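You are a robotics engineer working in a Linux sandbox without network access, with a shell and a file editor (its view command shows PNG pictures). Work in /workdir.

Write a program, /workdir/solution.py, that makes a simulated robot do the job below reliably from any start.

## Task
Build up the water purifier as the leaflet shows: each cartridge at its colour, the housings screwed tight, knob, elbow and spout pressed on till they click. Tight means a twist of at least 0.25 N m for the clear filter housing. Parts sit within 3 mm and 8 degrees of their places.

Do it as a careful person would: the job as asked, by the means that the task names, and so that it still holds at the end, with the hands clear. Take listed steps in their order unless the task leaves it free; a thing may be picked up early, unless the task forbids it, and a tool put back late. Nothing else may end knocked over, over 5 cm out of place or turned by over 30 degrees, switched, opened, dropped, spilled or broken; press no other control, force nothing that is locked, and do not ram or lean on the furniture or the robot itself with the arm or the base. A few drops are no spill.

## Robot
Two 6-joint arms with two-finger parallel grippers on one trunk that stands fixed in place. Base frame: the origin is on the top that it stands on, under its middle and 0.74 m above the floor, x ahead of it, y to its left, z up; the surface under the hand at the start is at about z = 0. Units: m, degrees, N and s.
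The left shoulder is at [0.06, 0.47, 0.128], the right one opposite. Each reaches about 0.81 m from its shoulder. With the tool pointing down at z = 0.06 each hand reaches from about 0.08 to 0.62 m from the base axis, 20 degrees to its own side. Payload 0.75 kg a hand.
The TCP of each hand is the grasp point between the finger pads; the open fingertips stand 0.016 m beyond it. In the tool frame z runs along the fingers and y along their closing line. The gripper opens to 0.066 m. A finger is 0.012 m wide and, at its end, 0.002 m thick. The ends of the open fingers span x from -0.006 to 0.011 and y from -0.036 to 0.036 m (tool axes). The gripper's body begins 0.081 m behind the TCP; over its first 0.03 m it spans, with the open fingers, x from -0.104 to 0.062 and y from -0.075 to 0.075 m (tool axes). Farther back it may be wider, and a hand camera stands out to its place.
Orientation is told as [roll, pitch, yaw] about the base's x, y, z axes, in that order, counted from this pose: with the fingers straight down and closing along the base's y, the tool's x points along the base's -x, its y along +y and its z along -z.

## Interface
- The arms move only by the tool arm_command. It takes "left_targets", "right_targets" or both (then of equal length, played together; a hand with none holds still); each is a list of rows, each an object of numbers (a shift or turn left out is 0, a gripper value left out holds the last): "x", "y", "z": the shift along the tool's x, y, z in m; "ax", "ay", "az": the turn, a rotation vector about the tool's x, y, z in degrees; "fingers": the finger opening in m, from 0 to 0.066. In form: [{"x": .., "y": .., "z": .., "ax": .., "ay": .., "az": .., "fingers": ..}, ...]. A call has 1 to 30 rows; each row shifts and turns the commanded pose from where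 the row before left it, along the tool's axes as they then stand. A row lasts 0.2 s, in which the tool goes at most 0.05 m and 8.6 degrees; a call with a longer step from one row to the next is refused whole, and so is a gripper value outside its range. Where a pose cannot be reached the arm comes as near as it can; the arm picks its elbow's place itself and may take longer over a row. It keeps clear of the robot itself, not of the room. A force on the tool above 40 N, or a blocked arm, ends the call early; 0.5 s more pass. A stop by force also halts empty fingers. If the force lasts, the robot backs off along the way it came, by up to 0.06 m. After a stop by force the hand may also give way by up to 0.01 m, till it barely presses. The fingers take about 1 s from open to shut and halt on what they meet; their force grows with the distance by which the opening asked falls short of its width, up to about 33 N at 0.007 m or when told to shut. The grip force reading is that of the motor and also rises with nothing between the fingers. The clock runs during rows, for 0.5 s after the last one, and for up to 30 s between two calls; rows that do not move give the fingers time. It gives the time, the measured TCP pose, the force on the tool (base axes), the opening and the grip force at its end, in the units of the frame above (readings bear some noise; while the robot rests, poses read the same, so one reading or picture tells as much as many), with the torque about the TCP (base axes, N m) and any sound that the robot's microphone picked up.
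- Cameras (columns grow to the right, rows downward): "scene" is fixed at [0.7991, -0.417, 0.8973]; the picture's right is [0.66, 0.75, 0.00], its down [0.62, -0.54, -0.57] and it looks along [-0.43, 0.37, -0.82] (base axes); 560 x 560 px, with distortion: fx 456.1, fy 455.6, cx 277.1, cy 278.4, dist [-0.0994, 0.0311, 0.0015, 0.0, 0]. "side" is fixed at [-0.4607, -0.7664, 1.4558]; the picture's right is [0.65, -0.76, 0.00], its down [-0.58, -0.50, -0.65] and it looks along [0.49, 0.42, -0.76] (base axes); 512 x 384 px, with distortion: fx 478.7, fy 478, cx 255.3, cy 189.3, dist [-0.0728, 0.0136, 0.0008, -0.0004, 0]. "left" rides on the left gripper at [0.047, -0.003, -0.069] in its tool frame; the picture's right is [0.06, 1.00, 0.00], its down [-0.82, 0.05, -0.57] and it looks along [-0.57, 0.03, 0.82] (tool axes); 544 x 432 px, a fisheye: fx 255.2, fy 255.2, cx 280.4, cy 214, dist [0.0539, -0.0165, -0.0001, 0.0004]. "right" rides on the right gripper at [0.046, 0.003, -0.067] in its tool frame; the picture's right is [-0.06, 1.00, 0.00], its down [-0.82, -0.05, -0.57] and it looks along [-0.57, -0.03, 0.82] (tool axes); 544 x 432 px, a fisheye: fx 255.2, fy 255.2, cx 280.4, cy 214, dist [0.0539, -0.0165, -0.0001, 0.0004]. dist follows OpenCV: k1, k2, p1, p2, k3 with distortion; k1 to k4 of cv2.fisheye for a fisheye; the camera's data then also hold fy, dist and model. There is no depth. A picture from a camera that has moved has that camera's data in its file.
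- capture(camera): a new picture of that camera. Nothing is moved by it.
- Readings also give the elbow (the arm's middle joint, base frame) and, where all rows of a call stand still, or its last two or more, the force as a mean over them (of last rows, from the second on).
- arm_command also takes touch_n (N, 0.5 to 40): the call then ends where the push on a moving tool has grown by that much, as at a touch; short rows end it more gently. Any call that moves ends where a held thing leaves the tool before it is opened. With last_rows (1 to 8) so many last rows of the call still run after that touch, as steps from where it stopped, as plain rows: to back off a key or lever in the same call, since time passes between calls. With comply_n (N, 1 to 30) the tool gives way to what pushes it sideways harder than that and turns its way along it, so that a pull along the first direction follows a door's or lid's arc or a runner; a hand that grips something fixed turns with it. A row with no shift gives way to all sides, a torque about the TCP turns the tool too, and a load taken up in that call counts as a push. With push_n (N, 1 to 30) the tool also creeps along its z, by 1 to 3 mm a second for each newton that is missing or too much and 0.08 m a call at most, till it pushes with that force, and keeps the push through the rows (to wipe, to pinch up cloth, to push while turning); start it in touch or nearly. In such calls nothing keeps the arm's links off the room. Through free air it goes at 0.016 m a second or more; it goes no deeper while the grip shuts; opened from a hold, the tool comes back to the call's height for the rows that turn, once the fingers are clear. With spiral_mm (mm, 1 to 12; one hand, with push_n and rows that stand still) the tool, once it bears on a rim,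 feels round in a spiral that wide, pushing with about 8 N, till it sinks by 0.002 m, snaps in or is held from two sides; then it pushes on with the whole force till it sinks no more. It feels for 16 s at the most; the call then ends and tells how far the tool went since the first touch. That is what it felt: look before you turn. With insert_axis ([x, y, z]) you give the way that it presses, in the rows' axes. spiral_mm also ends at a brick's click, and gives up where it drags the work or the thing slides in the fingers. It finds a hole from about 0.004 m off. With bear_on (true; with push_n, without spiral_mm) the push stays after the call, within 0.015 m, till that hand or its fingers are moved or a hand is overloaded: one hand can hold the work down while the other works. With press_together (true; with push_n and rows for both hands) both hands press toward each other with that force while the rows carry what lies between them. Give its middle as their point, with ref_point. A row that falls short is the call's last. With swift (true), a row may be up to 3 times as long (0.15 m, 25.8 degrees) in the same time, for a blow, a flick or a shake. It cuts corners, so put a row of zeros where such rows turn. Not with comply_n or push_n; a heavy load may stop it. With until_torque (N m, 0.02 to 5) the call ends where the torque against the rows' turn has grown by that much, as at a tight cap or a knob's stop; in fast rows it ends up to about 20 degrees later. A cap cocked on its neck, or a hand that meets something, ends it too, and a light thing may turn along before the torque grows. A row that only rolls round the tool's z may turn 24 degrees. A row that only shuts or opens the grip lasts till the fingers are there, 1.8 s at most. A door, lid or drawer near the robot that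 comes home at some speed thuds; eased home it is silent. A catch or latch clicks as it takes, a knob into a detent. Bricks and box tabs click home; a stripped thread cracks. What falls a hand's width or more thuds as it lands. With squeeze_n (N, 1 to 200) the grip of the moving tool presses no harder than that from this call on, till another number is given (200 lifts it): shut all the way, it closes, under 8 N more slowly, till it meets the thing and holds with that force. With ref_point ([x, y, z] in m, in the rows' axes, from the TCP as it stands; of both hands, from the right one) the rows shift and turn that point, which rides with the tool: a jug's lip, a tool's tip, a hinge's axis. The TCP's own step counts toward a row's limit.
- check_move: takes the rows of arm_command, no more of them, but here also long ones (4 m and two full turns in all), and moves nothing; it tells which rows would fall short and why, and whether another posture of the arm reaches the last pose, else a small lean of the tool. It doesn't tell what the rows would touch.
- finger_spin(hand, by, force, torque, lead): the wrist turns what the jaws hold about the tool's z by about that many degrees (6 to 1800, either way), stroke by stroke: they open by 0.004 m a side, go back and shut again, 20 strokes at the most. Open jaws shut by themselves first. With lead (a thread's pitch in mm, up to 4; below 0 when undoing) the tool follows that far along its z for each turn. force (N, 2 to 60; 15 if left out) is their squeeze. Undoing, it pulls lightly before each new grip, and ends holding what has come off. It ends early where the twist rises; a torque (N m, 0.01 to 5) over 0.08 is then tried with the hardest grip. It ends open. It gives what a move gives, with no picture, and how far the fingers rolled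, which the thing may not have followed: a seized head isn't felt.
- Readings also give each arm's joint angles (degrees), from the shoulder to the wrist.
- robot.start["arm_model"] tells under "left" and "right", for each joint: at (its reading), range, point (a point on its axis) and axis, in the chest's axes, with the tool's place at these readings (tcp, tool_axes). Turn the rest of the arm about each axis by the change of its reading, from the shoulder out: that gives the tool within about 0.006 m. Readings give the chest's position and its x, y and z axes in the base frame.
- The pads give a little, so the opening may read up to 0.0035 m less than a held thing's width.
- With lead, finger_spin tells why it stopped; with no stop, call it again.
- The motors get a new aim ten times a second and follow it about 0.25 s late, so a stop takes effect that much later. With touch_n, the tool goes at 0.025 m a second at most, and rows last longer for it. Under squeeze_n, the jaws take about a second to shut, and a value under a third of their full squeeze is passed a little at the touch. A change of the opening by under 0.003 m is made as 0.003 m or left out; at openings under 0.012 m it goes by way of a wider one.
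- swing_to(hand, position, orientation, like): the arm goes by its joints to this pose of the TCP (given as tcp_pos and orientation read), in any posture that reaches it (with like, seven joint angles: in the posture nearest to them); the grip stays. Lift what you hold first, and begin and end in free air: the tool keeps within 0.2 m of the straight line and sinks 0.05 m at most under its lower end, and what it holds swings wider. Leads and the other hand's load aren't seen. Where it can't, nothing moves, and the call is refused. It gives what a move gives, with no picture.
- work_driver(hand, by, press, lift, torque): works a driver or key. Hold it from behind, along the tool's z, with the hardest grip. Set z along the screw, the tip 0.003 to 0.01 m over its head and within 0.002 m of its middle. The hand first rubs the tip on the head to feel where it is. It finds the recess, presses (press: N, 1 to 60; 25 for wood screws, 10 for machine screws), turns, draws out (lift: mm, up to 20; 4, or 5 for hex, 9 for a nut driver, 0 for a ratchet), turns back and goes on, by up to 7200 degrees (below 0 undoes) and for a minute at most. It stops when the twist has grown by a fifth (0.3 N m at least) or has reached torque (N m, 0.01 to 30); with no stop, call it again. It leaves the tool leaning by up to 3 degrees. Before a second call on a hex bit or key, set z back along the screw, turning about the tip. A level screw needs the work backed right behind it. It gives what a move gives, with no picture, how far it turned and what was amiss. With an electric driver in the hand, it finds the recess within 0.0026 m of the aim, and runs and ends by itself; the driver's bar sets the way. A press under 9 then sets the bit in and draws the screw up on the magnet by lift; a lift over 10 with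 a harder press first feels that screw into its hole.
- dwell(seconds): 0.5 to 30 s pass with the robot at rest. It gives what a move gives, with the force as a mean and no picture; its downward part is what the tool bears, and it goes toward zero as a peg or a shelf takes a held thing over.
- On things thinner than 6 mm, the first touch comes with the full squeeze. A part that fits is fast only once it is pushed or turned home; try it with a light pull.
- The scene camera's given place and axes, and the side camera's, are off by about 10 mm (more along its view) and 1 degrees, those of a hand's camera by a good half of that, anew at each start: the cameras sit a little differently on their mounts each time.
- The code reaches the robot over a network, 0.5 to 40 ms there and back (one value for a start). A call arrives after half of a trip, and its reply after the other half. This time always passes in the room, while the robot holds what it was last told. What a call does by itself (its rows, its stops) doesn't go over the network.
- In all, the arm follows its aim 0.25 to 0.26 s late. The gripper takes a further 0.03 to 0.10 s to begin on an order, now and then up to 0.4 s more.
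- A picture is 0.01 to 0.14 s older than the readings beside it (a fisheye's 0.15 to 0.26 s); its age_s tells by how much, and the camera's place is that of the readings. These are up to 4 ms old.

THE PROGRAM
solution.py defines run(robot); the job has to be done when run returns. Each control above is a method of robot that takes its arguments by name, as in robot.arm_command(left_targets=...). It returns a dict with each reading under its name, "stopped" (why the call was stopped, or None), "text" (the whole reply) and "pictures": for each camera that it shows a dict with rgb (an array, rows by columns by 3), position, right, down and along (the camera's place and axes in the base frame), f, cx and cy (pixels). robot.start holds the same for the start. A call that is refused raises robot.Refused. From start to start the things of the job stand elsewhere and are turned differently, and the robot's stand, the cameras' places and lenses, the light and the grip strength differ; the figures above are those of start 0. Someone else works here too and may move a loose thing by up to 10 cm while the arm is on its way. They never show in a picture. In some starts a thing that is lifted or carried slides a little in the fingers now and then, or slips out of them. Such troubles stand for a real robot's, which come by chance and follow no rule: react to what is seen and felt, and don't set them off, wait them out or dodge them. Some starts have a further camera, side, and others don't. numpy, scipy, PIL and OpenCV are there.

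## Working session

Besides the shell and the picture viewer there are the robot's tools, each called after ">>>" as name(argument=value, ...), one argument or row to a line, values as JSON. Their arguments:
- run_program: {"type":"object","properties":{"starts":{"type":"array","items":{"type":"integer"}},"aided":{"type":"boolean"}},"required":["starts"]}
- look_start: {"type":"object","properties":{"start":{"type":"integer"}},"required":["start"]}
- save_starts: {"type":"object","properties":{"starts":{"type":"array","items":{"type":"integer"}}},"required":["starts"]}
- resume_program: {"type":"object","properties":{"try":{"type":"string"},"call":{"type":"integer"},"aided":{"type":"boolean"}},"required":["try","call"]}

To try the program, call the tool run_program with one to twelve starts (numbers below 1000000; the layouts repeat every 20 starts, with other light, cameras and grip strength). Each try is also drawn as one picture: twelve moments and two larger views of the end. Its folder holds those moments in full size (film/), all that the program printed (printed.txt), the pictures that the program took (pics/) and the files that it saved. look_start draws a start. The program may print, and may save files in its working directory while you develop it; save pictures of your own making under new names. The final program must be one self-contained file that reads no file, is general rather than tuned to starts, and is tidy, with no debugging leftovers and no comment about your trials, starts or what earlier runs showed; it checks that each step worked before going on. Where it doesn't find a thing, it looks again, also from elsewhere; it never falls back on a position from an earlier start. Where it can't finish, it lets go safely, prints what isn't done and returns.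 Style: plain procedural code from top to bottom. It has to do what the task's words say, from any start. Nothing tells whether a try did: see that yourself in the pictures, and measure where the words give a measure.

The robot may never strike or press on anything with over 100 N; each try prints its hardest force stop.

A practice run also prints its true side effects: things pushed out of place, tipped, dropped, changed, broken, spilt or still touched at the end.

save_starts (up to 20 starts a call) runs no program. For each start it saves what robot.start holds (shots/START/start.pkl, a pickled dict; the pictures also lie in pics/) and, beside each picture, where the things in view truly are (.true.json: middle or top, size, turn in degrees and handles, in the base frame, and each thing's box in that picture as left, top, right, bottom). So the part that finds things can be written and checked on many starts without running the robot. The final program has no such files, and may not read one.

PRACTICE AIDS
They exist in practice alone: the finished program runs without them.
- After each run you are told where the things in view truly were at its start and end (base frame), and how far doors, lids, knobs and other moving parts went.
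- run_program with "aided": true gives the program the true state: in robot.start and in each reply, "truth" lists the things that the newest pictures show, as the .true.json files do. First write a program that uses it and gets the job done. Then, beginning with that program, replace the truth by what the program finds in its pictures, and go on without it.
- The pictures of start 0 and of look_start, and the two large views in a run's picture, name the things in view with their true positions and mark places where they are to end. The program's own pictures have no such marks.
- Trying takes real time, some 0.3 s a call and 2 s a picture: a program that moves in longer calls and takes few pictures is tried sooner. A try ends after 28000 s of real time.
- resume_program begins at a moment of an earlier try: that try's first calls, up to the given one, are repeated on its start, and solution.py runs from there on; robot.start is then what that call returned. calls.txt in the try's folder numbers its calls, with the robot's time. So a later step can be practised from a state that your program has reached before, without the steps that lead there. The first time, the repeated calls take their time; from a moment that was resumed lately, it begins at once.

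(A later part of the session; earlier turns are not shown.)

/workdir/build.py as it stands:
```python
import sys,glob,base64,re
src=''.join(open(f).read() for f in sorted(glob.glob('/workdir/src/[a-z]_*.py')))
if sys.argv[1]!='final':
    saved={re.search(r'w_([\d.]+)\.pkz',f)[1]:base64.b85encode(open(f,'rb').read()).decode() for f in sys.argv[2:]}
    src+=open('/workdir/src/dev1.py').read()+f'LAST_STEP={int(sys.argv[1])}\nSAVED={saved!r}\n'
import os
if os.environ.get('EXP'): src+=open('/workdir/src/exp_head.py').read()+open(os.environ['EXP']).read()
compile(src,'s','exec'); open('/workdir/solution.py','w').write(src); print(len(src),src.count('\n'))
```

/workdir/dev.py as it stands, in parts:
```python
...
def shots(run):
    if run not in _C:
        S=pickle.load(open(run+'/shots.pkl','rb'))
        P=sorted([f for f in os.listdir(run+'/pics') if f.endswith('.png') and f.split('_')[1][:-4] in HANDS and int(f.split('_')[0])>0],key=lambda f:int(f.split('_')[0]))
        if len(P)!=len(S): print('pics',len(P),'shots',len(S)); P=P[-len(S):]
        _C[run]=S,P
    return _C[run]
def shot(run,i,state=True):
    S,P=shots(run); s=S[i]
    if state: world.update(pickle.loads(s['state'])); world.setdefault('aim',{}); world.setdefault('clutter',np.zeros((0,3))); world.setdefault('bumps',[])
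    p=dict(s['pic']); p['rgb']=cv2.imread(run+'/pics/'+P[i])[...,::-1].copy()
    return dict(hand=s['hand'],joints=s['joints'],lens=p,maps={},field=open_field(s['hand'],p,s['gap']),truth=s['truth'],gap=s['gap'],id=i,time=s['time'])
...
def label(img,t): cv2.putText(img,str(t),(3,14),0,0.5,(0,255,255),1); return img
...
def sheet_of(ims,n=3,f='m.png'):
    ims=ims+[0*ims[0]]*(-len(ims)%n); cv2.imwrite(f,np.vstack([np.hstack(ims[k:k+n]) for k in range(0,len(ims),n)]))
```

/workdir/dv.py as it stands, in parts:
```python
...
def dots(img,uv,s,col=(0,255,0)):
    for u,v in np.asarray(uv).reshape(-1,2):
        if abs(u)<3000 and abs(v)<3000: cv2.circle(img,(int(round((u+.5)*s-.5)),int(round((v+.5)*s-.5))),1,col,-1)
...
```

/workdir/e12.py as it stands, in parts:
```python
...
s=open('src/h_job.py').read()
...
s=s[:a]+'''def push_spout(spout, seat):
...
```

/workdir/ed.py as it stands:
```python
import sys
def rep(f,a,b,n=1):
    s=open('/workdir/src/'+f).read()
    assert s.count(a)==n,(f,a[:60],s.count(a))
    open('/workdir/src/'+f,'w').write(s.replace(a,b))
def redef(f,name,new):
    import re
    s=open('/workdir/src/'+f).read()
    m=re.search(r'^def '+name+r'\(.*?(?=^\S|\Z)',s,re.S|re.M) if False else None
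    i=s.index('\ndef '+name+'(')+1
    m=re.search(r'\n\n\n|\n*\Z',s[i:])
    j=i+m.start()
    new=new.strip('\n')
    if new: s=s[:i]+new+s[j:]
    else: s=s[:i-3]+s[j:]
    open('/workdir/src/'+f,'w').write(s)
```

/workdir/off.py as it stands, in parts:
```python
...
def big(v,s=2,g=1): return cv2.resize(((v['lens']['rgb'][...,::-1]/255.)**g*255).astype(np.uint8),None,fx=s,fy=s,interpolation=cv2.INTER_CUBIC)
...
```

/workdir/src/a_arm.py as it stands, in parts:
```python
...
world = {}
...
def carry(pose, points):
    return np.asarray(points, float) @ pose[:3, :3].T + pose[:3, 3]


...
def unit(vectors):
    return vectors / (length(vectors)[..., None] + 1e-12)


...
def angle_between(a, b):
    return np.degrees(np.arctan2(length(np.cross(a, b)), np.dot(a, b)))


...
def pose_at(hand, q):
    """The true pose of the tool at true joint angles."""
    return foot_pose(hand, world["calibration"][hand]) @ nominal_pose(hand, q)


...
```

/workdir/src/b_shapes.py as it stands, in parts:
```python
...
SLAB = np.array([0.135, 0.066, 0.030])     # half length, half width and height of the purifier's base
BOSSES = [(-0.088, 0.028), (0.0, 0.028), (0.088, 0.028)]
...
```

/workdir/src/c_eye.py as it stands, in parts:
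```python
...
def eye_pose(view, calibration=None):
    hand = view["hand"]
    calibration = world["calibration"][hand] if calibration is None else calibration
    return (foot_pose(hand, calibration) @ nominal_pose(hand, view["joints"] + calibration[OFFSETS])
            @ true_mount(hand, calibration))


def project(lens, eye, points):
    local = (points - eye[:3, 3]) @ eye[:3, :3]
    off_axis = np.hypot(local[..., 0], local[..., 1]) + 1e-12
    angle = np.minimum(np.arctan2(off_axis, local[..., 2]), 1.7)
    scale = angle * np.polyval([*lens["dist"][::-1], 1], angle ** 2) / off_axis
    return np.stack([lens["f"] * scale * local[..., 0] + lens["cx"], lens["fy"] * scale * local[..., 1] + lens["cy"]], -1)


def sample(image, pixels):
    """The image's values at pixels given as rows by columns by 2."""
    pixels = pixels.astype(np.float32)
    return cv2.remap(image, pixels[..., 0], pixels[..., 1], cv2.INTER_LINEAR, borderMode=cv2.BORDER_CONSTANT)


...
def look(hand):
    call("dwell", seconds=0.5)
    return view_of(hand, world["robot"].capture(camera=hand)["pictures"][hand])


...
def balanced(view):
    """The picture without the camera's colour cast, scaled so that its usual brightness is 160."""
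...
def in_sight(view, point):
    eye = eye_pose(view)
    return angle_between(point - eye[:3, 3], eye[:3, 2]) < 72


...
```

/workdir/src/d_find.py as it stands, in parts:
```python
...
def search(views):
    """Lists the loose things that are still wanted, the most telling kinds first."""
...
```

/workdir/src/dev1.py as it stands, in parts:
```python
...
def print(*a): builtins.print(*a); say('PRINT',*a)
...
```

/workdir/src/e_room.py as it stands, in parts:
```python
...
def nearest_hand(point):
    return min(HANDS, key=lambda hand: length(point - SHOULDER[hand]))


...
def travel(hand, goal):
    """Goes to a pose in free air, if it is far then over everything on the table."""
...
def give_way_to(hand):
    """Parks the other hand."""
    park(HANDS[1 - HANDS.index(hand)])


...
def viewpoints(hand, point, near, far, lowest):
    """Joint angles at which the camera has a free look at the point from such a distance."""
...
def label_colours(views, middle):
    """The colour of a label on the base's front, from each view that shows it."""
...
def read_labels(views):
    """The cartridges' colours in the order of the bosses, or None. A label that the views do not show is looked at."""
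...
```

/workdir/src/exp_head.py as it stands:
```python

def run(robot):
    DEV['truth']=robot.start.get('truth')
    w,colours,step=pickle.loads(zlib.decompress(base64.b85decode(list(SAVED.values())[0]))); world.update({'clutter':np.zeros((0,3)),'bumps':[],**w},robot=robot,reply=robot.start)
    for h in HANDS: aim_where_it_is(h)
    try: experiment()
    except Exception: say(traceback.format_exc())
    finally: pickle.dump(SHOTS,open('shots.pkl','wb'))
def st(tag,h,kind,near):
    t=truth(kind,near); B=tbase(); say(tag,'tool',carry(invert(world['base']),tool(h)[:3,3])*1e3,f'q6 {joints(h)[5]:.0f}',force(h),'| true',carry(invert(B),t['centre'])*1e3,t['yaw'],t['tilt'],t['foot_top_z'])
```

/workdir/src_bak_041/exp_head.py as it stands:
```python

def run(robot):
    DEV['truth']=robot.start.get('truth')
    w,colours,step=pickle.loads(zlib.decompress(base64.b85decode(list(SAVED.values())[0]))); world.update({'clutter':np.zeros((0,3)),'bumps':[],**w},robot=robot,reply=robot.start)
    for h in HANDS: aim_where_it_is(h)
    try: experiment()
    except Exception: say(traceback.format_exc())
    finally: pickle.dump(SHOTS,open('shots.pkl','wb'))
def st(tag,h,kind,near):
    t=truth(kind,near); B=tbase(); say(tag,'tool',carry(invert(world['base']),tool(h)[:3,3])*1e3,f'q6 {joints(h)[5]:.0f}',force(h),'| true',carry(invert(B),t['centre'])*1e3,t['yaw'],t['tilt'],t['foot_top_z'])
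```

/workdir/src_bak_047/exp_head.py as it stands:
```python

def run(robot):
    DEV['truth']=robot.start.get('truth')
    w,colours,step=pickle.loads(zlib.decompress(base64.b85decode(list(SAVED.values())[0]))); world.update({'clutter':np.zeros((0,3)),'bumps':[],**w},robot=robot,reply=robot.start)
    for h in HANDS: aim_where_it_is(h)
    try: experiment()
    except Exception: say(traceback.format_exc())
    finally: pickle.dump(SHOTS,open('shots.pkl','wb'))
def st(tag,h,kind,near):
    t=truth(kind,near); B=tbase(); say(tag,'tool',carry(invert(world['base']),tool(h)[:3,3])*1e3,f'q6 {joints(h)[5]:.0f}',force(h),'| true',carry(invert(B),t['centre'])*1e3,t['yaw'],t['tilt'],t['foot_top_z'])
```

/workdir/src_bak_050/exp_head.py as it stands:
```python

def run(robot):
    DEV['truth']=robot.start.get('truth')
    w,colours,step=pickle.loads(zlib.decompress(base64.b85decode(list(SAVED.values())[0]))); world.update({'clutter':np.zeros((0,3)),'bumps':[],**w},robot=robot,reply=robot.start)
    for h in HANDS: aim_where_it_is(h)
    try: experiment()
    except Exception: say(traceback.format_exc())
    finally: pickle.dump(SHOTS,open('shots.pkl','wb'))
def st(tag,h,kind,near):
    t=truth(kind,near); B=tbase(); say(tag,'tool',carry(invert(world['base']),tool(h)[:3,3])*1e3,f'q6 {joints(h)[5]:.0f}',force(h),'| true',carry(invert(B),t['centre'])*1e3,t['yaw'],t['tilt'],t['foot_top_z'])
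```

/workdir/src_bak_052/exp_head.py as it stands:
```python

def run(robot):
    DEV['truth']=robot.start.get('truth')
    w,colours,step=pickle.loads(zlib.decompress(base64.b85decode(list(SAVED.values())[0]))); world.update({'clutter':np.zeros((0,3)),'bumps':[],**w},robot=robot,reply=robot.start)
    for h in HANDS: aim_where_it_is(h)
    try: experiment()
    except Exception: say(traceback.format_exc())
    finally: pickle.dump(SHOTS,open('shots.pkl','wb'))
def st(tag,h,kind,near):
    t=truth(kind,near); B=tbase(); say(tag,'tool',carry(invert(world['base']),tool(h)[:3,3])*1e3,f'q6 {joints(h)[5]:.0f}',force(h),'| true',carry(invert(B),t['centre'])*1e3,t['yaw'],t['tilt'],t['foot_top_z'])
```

```bash
cd /workdir && sed -n 1,24p runs/052_start106/out.txt | cut -c1-150; cat runs/052_start106/printed.txt
```

```text
 117.1 calibrated 20 norm 6.9 base [340.4  31.2] -95.1 | true [339.  31.] -95
 117.1 search #0 hous1:0.52@[ 432. -188.] hous0.7:0.41@[ 446. -313.] hous0.7:0.36@[ 336. -482.] oran1:0.63@[427. 399.] whit1:0.52@[409. 321.] blac1:0.
 117.1 places [250.  15.   0.] [250.  -0.] -5
 117.1 drag plan 14 14
 145.7   base #38 (0.92, 151) 164 d [ 0.3 -0.8 -0.4] 0.0
 165.1 dragged base [249.7   0.3] -5.6 | true [246.   2.] -6
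 170.8   base #39 (0.99, 196) 198 d [-2.3  1.3 -0.2] -0.3
 170.8 seek base [247.4   1.6] -5.9 | true [246.   2.] -6
 201.5 calibrated 28 norm 6.8 base [247.9   1.7] -5.8 | true [246.   2.] -6
 249.1 search #48 hous1:0.52@[ 431. -188.] hous0.7:0.40@[ 446. -313.] hous0.7:0.34@[ 336. -482.] oran1:0.63@[428. 398.] whit1:0.51@[410. 320.] blac1:0
 268.6 labels None
 387.6 calibrated 20 norm 6.8 base [249.3   1.9] -5.8 | true [246.   2.] -6
 387.6 search #67 hous1:0.52@[ 432. -188.] hous0.7:0.38@[ 447. -314.] hous0.7:0.32@[ 336. -482.] oran1:0.65@[428. 399.] whit1:0.52@[410. 321.] blac1:0
 387.6 places [250.  15.   0.] [250.  -0.] -5
 441.4 calibrated 28 norm 6.8 base [249.1   1.9] -5.8 | true [246.   2.] -6
 489.3 search #113 hous1:0.53@[ 432. -188.] hous0.7:0.39@[ 447. -314.] hous0.7:0.32@[ 337. -482.] oran1:0.65@[428. 399.] whit1:0.51@[410. 321.] blac1:
 508.4 labels None
 627.0 calibrated 20 norm 6.8 base [248.8   2.3] -5.8 | true [246.   2.] -6
 627.0 search #132 hous1:0.51@[ 431. -188.] hous0.7:0.41@[ 446. -313.] hous0.7:0.33@[ 336. -482.] oran1:0.65@[427. 399.] whit1:0.53@[409. 321.] blac1:
 627.0 places [250.  15.   0.] [250.  -0.] -5
 679.5 calibrated 28 norm 6.7 base [248.9   1.9] -5.8 | true [246.   2.] -6
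 727.2 search #178 hous1:0.52@[ 431. -188.] hous0.7:0.38@[ 446. -313.] hous0.7:0.31@[ 336. -482.] oran1:0.65@[427. 399.] whit1:0.54@[409. 321.] blac1:
 747.2 labels ['white', 'black', 'orange']
 747.2 ===== sealing ring 1 cpu 142 calls 458 pics 197
housing 3: something is in the fingers' way
The purifier is built up.
```

```bash
cd /workdir && cat dev.py off.py | head -80; cat src/c_eye.py | sed -n 1,135p
```

```text
exec(open('off.py').read())
import os
_C={}
def shots(run):
    if run not in _C:
        S=pickle.load(open(run+'/shots.pkl','rb'))
        P=sorted([f for f in os.listdir(run+'/pics') if f.endswith('.png') and f.split('_')[1][:-4] in HANDS and int(f.split('_')[0])>0],key=lambda f:int(f.split('_')[0]))
        if len(P)!=len(S): print('pics',len(P),'shots',len(S)); P=P[-len(S):]
        _C[run]=S,P
    return _C[run]
def shot(run,i,state=True):
    S,P=shots(run); s=S[i]
    if state: world.update(pickle.loads(s['state'])); world.setdefault('aim',{}); world.setdefault('clutter',np.zeros((0,3))); world.setdefault('bumps',[])
    p=dict(s['pic']); p['rgb']=cv2.imread(run+'/pics/'+P[i])[...,::-1].copy()
    return dict(hand=s['hand'],joints=s['joints'],lens=p,maps={},field=open_field(s['hand'],p,s['gap']),truth=s['truth'],gap=s['gap'],id=i,time=s['time'])
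def toolof(v): return pose_at(v['hand'],v['joints']+world['calibration'][v['hand']][OFFSETS])
def label(img,t): cv2.putText(img,str(t),(3,14),0,0.5,(0,255,255),1); return img
NAME={'base':'base','black':'black filter','holder':'#'}
def tru(v,kind,near):
    T=[t for t in v['truth'] or [] if NAME.get(kind,kind) in t['name']]
    return min(T,key=lambda t:length(np.array(t['centre'])-near)) if T else None
def show(v,kind,pose,others=None,half=70,s=3):
    pts,px,nr,ti=outline(v,kind,pose,others); off,cl=find_edges(v,px,nr,ti,2)
    ok=cl&(abs(off)<1.5)
    return label(crop(v,carry(pose,middle_of(kind)),half,s,[px[ok],px[~ok]]),v['id'])
def guess(v,kind):
    h=v['hand']
    if h in world['held'] and world['held'][h]['kind']==kind: return toolof(v)@world['held'][h]['in_hand'],all_but(None),True
    t=min([t for t in world['things'] if t['kind']==kind],key=lambda t:length(centre_of(t)-toolof(v)[:3,3])); return t['pose'],all_but(t),False
def vs_truth(run,i,kind,spread=[0.003]*3+[3]*3):
    v=shot(run,i); pose,others,held=guess(v,kind); c=carry(pose,middle_of(kind))
    b=tru(v,'base',c); g=(world['base'][:3,3]-b['centre'])*[1,1,0] if b else np.zeros(3); t=tru(v,kind,c-g)
    pose=shifted(pose,t['centre']+g-c)
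    r=fit(kind,pose,[v],spread,(10,6,4,3,2),others)
    return v,r,others,(carry(r['pose'],middle_of(kind))-g-t['centre'])*1e3
def overlay(R,i,kinds=('base','load'),s=1):
    v=shot(R,i); im=big(v,s); h=v['hand']; L=None
    if h in world['held']: L={'kind':world['held'][h]['kind'],'pose':toolof(v)@world['held'][h]['in_hand']}
    items=[]
    for k in kinds:
        if k=='base': items.append(('base',world['base'],solids_of([L]) if L else None))
        elif k=='load':
            if L: items.append((L['kind'],L['pose'],all_but(None)))
        else: items+=[(k,t['pose'],all_but(t)) for t in world['things'] if t['kind']==k]
    for k,P,o in items:
        try: pts,px,nr,ti=outline(v,k,P,o)
        except Exception: continue
        if not len(px): continue
        off,cl=find_edges(v,px,nr,ti,2); ok=cl&(abs(off)<1.5); dots(im,px[ok],s,(0,255,0)); dots(im,px[~ok],s,(0,0,255))
    return label(im,f'{R[-2:]}:{i}')
def sheet_of(ims,n=3,f='m.png'):
    ims=ims+[0*ims[0]]*(-len(ims)%n); cv2.imwrite(f,np.vstack([np.hstack(ims[k:k+n]) for k in range(0,len(ims),n)]))
import pickle,sys,time,glob,numpy as np,cv2
np.set_printoptions(suppress=True,linewidth=200,precision=3)
from mont import mont
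exec(''.join(open(f).read() for f in sorted(glob.glob('src/[a-z]_*.py'))))
LAY=pickle.load(open('layouts.pkl','rb'))
def load(run):
    S=pickle.load(open(run+'/shots.pkl','rb')); V=[]
    world.update(calibration={h:np.zeros(17) for h in HANDS},aim={},mount={},sightings=[],heard=[],things=[],fitted=[],held={},white={h:np.ones(3) for h in HANDS},casts={h:[np.ones(3)] for h in HANDS})
    for s in S:
        h=s['hand']; p=dict(s['pic']); p['rgb']=cv2.imdecode(p['rgb'],1); world['reply']=s['reply']
        if h not in world['mount']: world['mount'][h]=mount_of(h,p)
        v=view_of(h,p); v.update(tag=s['tag'],truth=s['truth'],reply=s['reply']); V.append(v)
    world['white']={h:colour_cast([v for v in V if v['hand']==h and v['tag']=='survey']) for h in HANDS}
    return V
def big(v,s=2,g=1): return cv2.resize(((v['lens']['rgb'][...,::-1]/255.)**g*255).astype(np.uint8),None,fx=s,fy=s,interpolation=cv2.INTER_CUBIC)
def dots(img,uv,s,col=(0,255,0),r=1):
    for u,v in np.asarray(uv).reshape(-1,2):
        if abs(u)<3000 and abs(v)<3000: cv2.circle(img,(int(round((u+.5)*s-.5)),int(round((v+.5)*s-.5))),r,col,-1)
def crop(v,pt,half=60,s=4,marks=(),g=1):
    img=big(v,s,g)
    for k,m in enumerate(marks): dots(img,m,s,[(0,255,0),(0,0,255),(0,255,255)][k%3])
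    u,w=project(v['lens'],eye_pose(v),np.array(pt,float))*s
    return cv2.getRectSubPix(img,(2*half*s,2*half*s),(float(int(u)),float(int(w))))
def calibrated(run):
    V=load(run); n=int(run.split('start')[1]); world['calibration'],world['stands'],world['white']=pickle.load(open('cal.pkl','rb'))[n]
    world['base']=world['stands'][0]
    for v in V: v['field']=open_field(v['hand'],v['lens'],v['reply'][v['hand']+'_finger_gap'])
    return V


# ---------------------------------------------------------------- the hand cameras

def mount_of(hand, picture):
    """The camera's given place on the tool."""
    left, _, right = np.linalg.svd(np.stack([picture["right"], picture["down"], picture["along"]], 1))
    return invert(read_pose(hand)) @ frame(picture["position"], left @ right)


def true_mount(hand, calibration):
    mount = world["mount"][hand]
    return frame(mount[:3, 3] + calibration[EYE_SHIFT], spin(calibration[EYE_TURN]) @ mount[:3, :3])


def eye_pose(view, calibration=None):
    hand = view["hand"]
    calibration = world["calibration"][hand] if calibration is None else calibration
    return (foot_pose(hand, calibration) @ nominal_pose(hand, view["joints"] + calibration[OFFSETS])
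            @ true_mount(hand, calibration))


def project(lens, eye, points):
    local = (points - eye[:3, 3]) @ eye[:3, :3]
    off_axis = np.hypot(local[..., 0], local[..., 1]) + 1e-12
    angle = np.minimum(np.arctan2(off_axis, local[..., 2]), 1.7)
    scale = angle * np.polyval([*lens["dist"][::-1], 1], angle ** 2) / off_axis
    return np.stack([lens["f"] * scale * local[..., 0] + lens["cx"], lens["fy"] * scale * local[..., 1] + lens["cy"]], -1)


def sample(image, pixels):
    """The image's values at pixels given as rows by columns by 2."""
    pixels = pixels.astype(np.float32)
    return cv2.remap(image, pixels[..., 0], pixels[..., 1], cv2.INTER_LINEAR, borderMode=cv2.BORDER_CONSTANT)


def finger_section(depth, gap, tight=False):
    """The x and y ranges of one finger at this z of the tool; unless they are to be tight, with a margin toward the camera."""
    back = FINGERTIP - depth
    return ((max(-0.002 - 0.45 * back, -0.028), 0.010 + (0.27 if tight else 0.37) * min(back, 0.062)),
            (gap / 2, gap / 2 + min(0.002 + 0.38 * back, 0.025)))


def open_field(hand, lens, gap):
    """Where the picture shows the room, and neither the fingers nor the dark corners."""
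    field = np.zeros(lens["rgb"].shape[:2], np.uint8)
    cv2.circle(field, (int(lens["cx"]), int(lens["cy"])), int(1.07 * lens["f"]), 1, -1)
    field[:3], field[-45:], field[:, :3], field[:, -3:] = 0, 0, 0, 0
    eye = true_mount(hand, world["calibration"][hand])
    for side, depth in itertools.product((-1, 1), np.arange(FINGERTIP, -0.075, -0.008)):
        corners = [(x, side * y, z) for z in (depth, depth - 0.008) for xs, ys in [finger_section(z, gap, hand in world["held"])]
                   for x in np.linspace(*xs, 4) for y in np.linspace(*ys, 3)]
        cv2.fillConvexPoly(field, cv2.convexHull(project(lens, eye, np.array(corners)).astype(np.int32)), 0)
    return cv2.erode(field, np.ones((7, 7), np.uint8)).astype(np.float32)


def view_of(hand, picture):
    return {"hand": hand, "joints": read_joints(hand), "lens": picture, "maps": {},
            "field": open_field(hand, picture, finger_gap(hand))}


def look(hand):
    call("dwell", seconds=0.5)
    return view_of(hand, world["robot"].capture(camera=hand)["pictures"][hand])


def colour_cast(views):
    """The factors that make the grey trays neutral in a camera's pictures."""
    spots = np.mgrid[0.2:0.55:0.005, -0.5:0.5:0.005, 0:1].reshape(3, 1, -1).T.reshape(1, -1, 3)
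    colours = []
    for view in views:
        pixels = project(view["lens"], eye_pose(view), spots)
        colours.append(sample(view["lens"]["rgb"], pixels)[sample(view["field"], pixels) > 0.99])
    colours = np.concatenate(colours).astype(float)
    red, green, blue = colours.T
    grey = colours[(np.abs(blue - red) < 0.14 * (blue + red)) & (green > 80) & (colours.max(1) < 235)]
    return np.median(grey[:, 1:2] / grey, 0) if len(grey) > 200 else np.ones(3)


def balanced(view):
    """The picture without the camera's colour cast, scaled so that its usual brightness is 160."""
    if "balanced" not in view["maps"]:
        picture = view["lens"]["rgb"].astype(np.float32) * world["white"][view["hand"]].astype(np.float32)
        usual = np.median(picture[::4, ::4, 1][view["field"][::4, ::4] > 0])
        view["maps"]["balanced"] = picture * np.float32(np.clip(160 / max(usual, 1), 0.7, 1.6))
    return view["maps"]["balanced"]


def standing_out(view):
    """How much each pixel differs from the background around it."""
    picture = np.clip(balanced(view) * 0.8, 0, 255).astype(np.uint8)
    difference = cv2.GaussianBlur(picture.astype(np.float32) - cv2.medianBlur(picture, 51), (0, 0), 0.8)
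    return np.abs(difference[..., 1]) + 1.5 * np.abs(difference[..., 2] - difference[..., 0])


def gleam(picture):
    """How much narrow stripes and spots are brighter than what is beside them."""
    disc = cv2.getStructuringElement(cv2.MORPH_ELLIPSE, (25, 25))
    return cv2.morphologyEx(cv2.GaussianBlur(picture, (0, 0), 0.7), cv2.MORPH_TOPHAT, disc)


def contrast_map(view, tint):
    """A picture that is brighter on things of this tint than around them. For white and steel any change of colour counts."""
    if tint not in view["maps"]:
        red, green, blue = np.moveaxis(balanced(view), 2, 0)
        recipe = {"blue": lambda: 0.55 * blue - red, "clear": lambda: 2.5 * (0.9 * blue - red), "red": lambda: red - green,
                  "orange": lambda: 0.7 * red - blue, "slab": lambda: blue, "green": lambda: green,
                  "black": lambda: -np.maximum(red, blue), "hole": lambda: -red}
        view["maps"][tint] = np.ascontiguousarray(recipe[tint]()) if tint in recipe else balanced(view)
    return view["maps"][tint]


def drop_maps(views):
    for view in views:
        view["maps"].clear()


def ramp(values, low, high):
    return np.clip((values - low) / (high - low), 0, 1)


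def likeness_map(view, tint):
    """From 0 to 1, how much each pixel looks like this tint."""
    if ("like", tint) not in view["maps"]:
        red, green, blue = np.moveaxis(balanced(view), 2, 0)
        cool, ruddy, yellow = ((a - b) / (a + b + 20) for a, b in ((blue, red), (red, green), (green, blue)))
        grey, glare = ramp(np.abs(cool), 0.16, 0.09), ramp(view["lens"]["rgb"], 238.0, 251.0)
        recipe = {"blue": lambda: ramp(cool, 0.19, 0.33), "clear": lambda: ramp(cool, 0.035, 0.09),
                  "red": lambda: ramp(ruddy, 0.14, 0.26) * ramp(yellow, 0.16, 0.08),
                  "orange": lambda: ramp(red - blue + 40 * glare[..., 0], 95, 120) * ramp(yellow, 0.06, 0.12),
                  "white": lambda: np.maximum(ramp(green, 175, 215), glare[..., 1]) * grey,
                  "black": lambda: ramp(np.maximum(red, blue), 125, 90), "hole": lambda: ramp(red, 110, 60),
                  "steel": lambda: ramp(gleam(blue), 20, 50) * ramp(cool, 0.2, 0.1), "collar": lambda: likeness_map(view, "steel"),
                  "dim": lambda: ramp(gleam(-green), 25, 60) * ramp(np.abs(cool), 0.2, 0.1),
                  "plain": lambda: ramp(standing_out(view), 30, 14),
```

```bash
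cd /workdir && cat > t100.py <<'E'
exec(open('dev.py').read())
R='runs/052_start106'
for rng in (range(40,67),range(105,132),range(170,197)):
    V=[shot(R,i) for i in rng]
    for k,middle in enumerate(carry(world["base"], [(x, -SLAB[1], 0.017) for x, _ in BOSSES])):
        print(rng,k,[(v['id'],label_colours([v],middle)[0].round().tolist()) for v in V if label_colours([v],middle)])
ims=[]
for i in (65,66,131,195,196):
    v=shot(R,i); im=big(v,1)
    for middle in carry(world["base"], [(x, -SLAB[1], 0.017) for x, _ in BOSSES]):
        dots(im,project(v['lens'],eye_pose(v),middle),1,(0,0,255),2)
        print(i,round(angle_between(eye_pose(v)[:3, 3] - middle, -world["base"][:3, 1])),end='; ')
    print()
    ims.append(label(im,i))
sheet_of(ims,3)
E
python3 t100.py
```

```text
range(40, 67) 0 [(65, [90.0, 73.0, 58.0]), (66, [102.0, 85.0, 70.0])]
range(40, 67) 1 [(45, [86.0, 76.0, 67.0]), (60, [75.0, 65.0, 58.0]), (66, [82.0, 73.0, 66.0])]
range(40, 67) 2 [(59, [100.0, 37.0, 9.0]), (62, [74.0, 25.0, 7.0]), (66, [109.0, 43.0, 13.0])]
range(105, 132) 0 [(130, [97.0, 79.0, 63.0]), (131, [95.0, 77.0, 62.0])]
range(105, 132) 1 [(111, [82.0, 73.0, 64.0]), (125, [73.0, 64.0, 57.0]), (131, [83.0, 73.0, 65.0])]
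range(105, 132) 2 [(124, [101.0, 38.0, 9.0]), (127, [59.0, 17.0, 4.0]), (131, [106.0, 41.0, 12.0])]
range(170, 197) 0 [(195, [104.0, 87.0, 71.0]), (196, [115.0, 98.0, 82.0])]
range(170, 197) 1 [(176, [84.0, 73.0, 64.0]), (190, [75.0, 66.0, 59.0]), (196, [78.0, 68.0, 59.0])]
range(170, 197) 2 [(189, [102.0, 38.0, 9.0]), (190, [100.0, 40.0, 12.0]), (192, [63.0, 20.0, 5.0]), (196, [128.0, 55.0, 21.0])]
65 66; 65 67; 65 69; 
66 41; 66 45; 66 51; 
131 41; 131 45; 131 51; 
195 66; 195 67; 195 69; 
196 41; 196 44; 196 51; 
```

View /workdir/m.png

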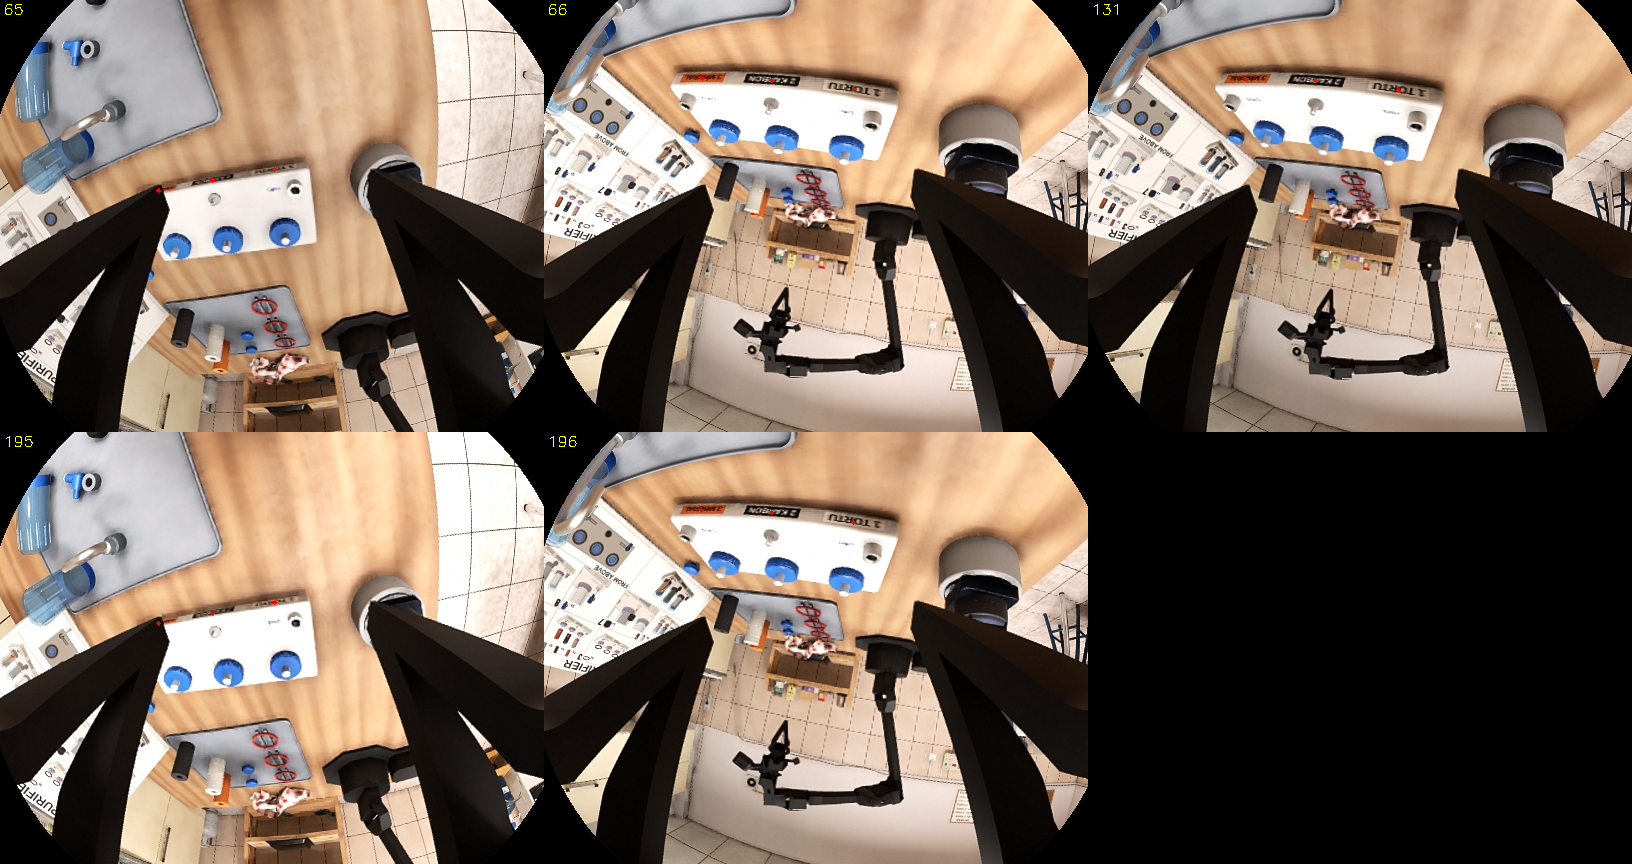

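```bash
cd /workdir && cat > t101.py <<'E'
exec(open('dev.py').read())
import re
rows=[]; DATA={}
for R in sorted(glob.glob('runs/04[1-9]_*')+glob.glob('runs/05*_*')):
    if not os.path.exists(R+'/out.txt'): continue
    txt=open(R+'/out.txt').read()
    m=re.search(r'([\d.]+) labels',txt)
    if not m: continue
    T=float(m[1]); S,P=shots(R)
    idx=[i for i,s in enumerate(S) if s['time']<=T][-27:]
    V=[shot(R,i) for i in idx]
    out=[]
    for v in V:
        pts=carry(world['base'],np.stack(np.meshgrid(np.arange(-0.135,0.135,0.0005),[-SLAB[1]],np.arange(0.032,-0.002,-0.0005),indexing='ij'),-1)[:,0].transpose(1,0,2))
        px=project(v['lens'],eye_pose(v),pts)
        ang=[angle_between(eye_pose(v)[:3,3]-mid,-world['base'][:3,1]) for mid in carry(world["base"], [(x, -SLAB[1], 0.017) for x, _ in BOSSES])]
        if min(ang)<66: out.append((np.mean(ang),sample(balanced(v),px),sample(v['field'],px),ang,v['id']))
    DATA[R]=out
    best=min(out,key=lambda o:o[0]+100*(1-o[2].mean()))
    im=np.clip(best[1][...,::-1]*1.3,0,255).astype(np.uint8).copy()
    rows.append(label(im,R[5:8]+R[14:]+f' {best[0]:.0f}'))
pickle.dump(DATA,open('labels.pkl','wb'))
print(len(rows)); sheet_of(rows[-36:],3)
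E
python3 t101.py
```

```text
19
```

View /workdir/m.png

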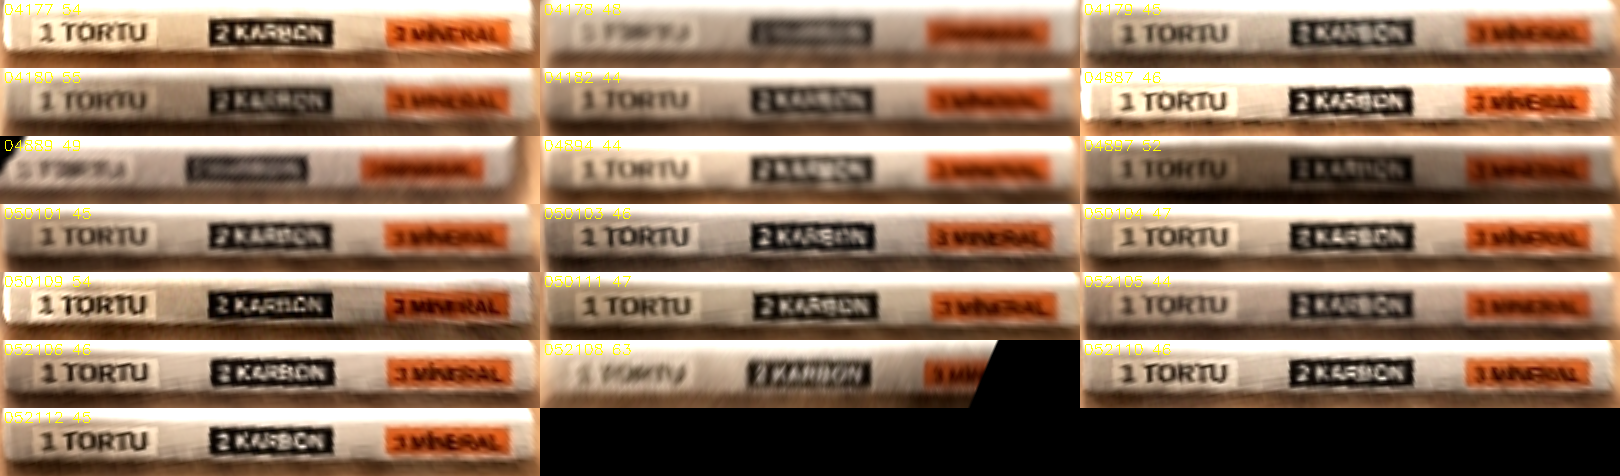

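```bash
cd /workdir && python3 - <<'E'
from ed import *
redef('e_room.py','label_colours','''def label_colours(views, x):
    """The mean colour of the label so far along the base's front, as a share of the bare front's, from each view that shows it."""
    label = np.mgrid[-0.031:0.0311:0.001, 0:1, -0.006:0.0061:0.001].reshape(3, -1).T + [x, -SLAB[1], 0.017]
    bare = np.column_stack([np.clip(x + np.copysign(0.044, label[:, 0] - x), -0.044, 0.044), label[:, 1:]])
    points, colours = carry(world["base"], [label, bare]), []
    for view in views:
        pixels, middle = project(view["lens"], eye_pose(view), points), points[0].mean(0)
        facing = angle_between(eye_pose(view)[:3, 3] - middle, -world["base"][:3, 1]) < 66
        if facing and in_sight(view, middle) and sample(view["field"], pixels).min() > 0.99:
            colours.append(np.divide(*sample(balanced(view), pixels).mean(1)))
    return colours
''')
redef('e_room.py','read_labels','''def read_labels(views):
    """The cartridges' colours in the order of the bosses, or None. A label that the views do not show is looked at."""
    colours = []
    for x, _ in BOSSES:
        if len(label_colours(views, x)) < 2:
            middle = carry(world["base"], [x, -SLAB[1], 0.017])
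            hand = nearest_hand(middle - 0.2 * world["base"][:3, 1])
            give_way_to(hand)
            poses = [pose_at(hand, q) for q in viewpoints(hand, middle, 0.18, 0.3, 0.1)]
            travel(hand, max(poses, key=lambda pose: unit(middle - (pose @ world["mount"][hand])[:3, 3]) @ world["base"][:3, 1]))
            views = views + [look(hand)]
        if not label_colours(views, x):
            return None
        colours.append(np.median(label_colours(views, x), 0))
    red, _, blue = np.transpose(colours)
    orange = np.argmax(red / blue)
    black, white = sorted({0, 1, 2} - {orange}, key=lambda number: red[number])
    names = {orange: "orange", black: "black", white: "white"}
    return [names[number] for number in range(3)] if red[white] > 1.15 * red[black] else None
''')
E
cat > t102.py <<'E'
exec(open('dev.py').read())
import re
for R in sorted(glob.glob('runs/04[1-9]_*')+glob.glob('runs/05*_*')):
    if not os.path.exists(R+'/out.txt'): continue
    txt=open(R+'/out.txt').read()
    for T in re.findall(r'([\d.]+) labels',txt):
        S,P=shots(R)
        V=[shot(R,i) for i in [i for i,s in enumerate(S) if s['time']<=float(T)][-27:]]
        C=[np.array(label_colours(V,x)).reshape(-1,3) for x,_ in BOSSES]
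        print(R[5:],'red w',C[0][:,0].round(2),'b',C[1][:,0].round(2),'| r/b',*[np.median(c[:,0]/c[:,2]).round(2) for c in C],len(C[2]))
E
python3 t102.py
```

```text
041_start77 red w [0.94 0.88] b [0.45 0.49] | r/b 1.02 1.08 2.77 4
041_start78 red w [0.95 0.91] b [0.64 0.54] | r/b 1.02 0.99 2.44 3
041_start79 red w [1.01 0.83] b [0.5  0.51 0.52] | r/b 1.02 1.0 2.74 3
041_start80 red w [1.01 0.84] b [0.48 0.5 ] | r/b 1.01 1.05 2.88 3
041_start82 red w [1.11 0.84] b [0.55 0.5  0.53] | r/b 1.02 1.02 2.59 3
048_start87 red w [0.94 0.89] b [0.45 0.45 0.46] | r/b 0.99 1.04 3.24 4
048_start89 red w [0.87] b [0.69 0.61 1.19] | r/b 0.95 0.96 1.56 2
048_start94 red w [0.86] b [0.63 0.55 0.57] | r/b 1.04 1.0 2.02 3
048_start97 red w [1.05 0.96 0.88] b [0.5  0.52 0.55] | r/b 1.02 1.04 2.7 4
050_start101 red w [0.81] b [0.59 0.49 0.47] | r/b 1.08 1.02 2.93 3
050_start103 red w [0.79] b [0.57 0.44 0.46] | r/b 1.07 0.98 3.09 3
050_start104 red w [0.82] b [0.55 0.47] | r/b 1.07 0.99 2.97 3
050_start109 red w [0.99 0.92] b [0.38 0.38] | r/b 1.02 1.05 3.62 3
050_start111 red w [1.09 0.81] b [0.5  0.45 0.53] | r/b 1.04 1.04 3.01 5
052_start105 red w [0.93 0.86] b [0.57 0.49 0.51] | r/b 1.03 0.99 2.85 2
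052_start106 red w [0.87 0.75] b [0.49 0.41 0.42] | r/b 1.07 1.02 3.39 3
052_start106 red w [0.82 0.73] b [0.54 0.42 0.41] | r/b 1.09 1.01 3.59 3
052_start106 red w [0.81 0.74] b [0.53 0.43 0.48] | r/b 1.09 1.0 3.24 3
052_start108 red w [0.91 0.87] b [0.6  0.47] | r/b 1.02 1.03 2.09 2
052_start110 red w [1.07 0.81] b [0.4  0.47 0.43] | r/b 1.03 1.02 3.17 4
052_start112 red w [1.09 0.76] b [0.45 0.41 0.45] | r/b 1.03 1.0 3.07 4
```

```bash
cd /workdir && python3 build.py 15
```

```text
119059 2313
```

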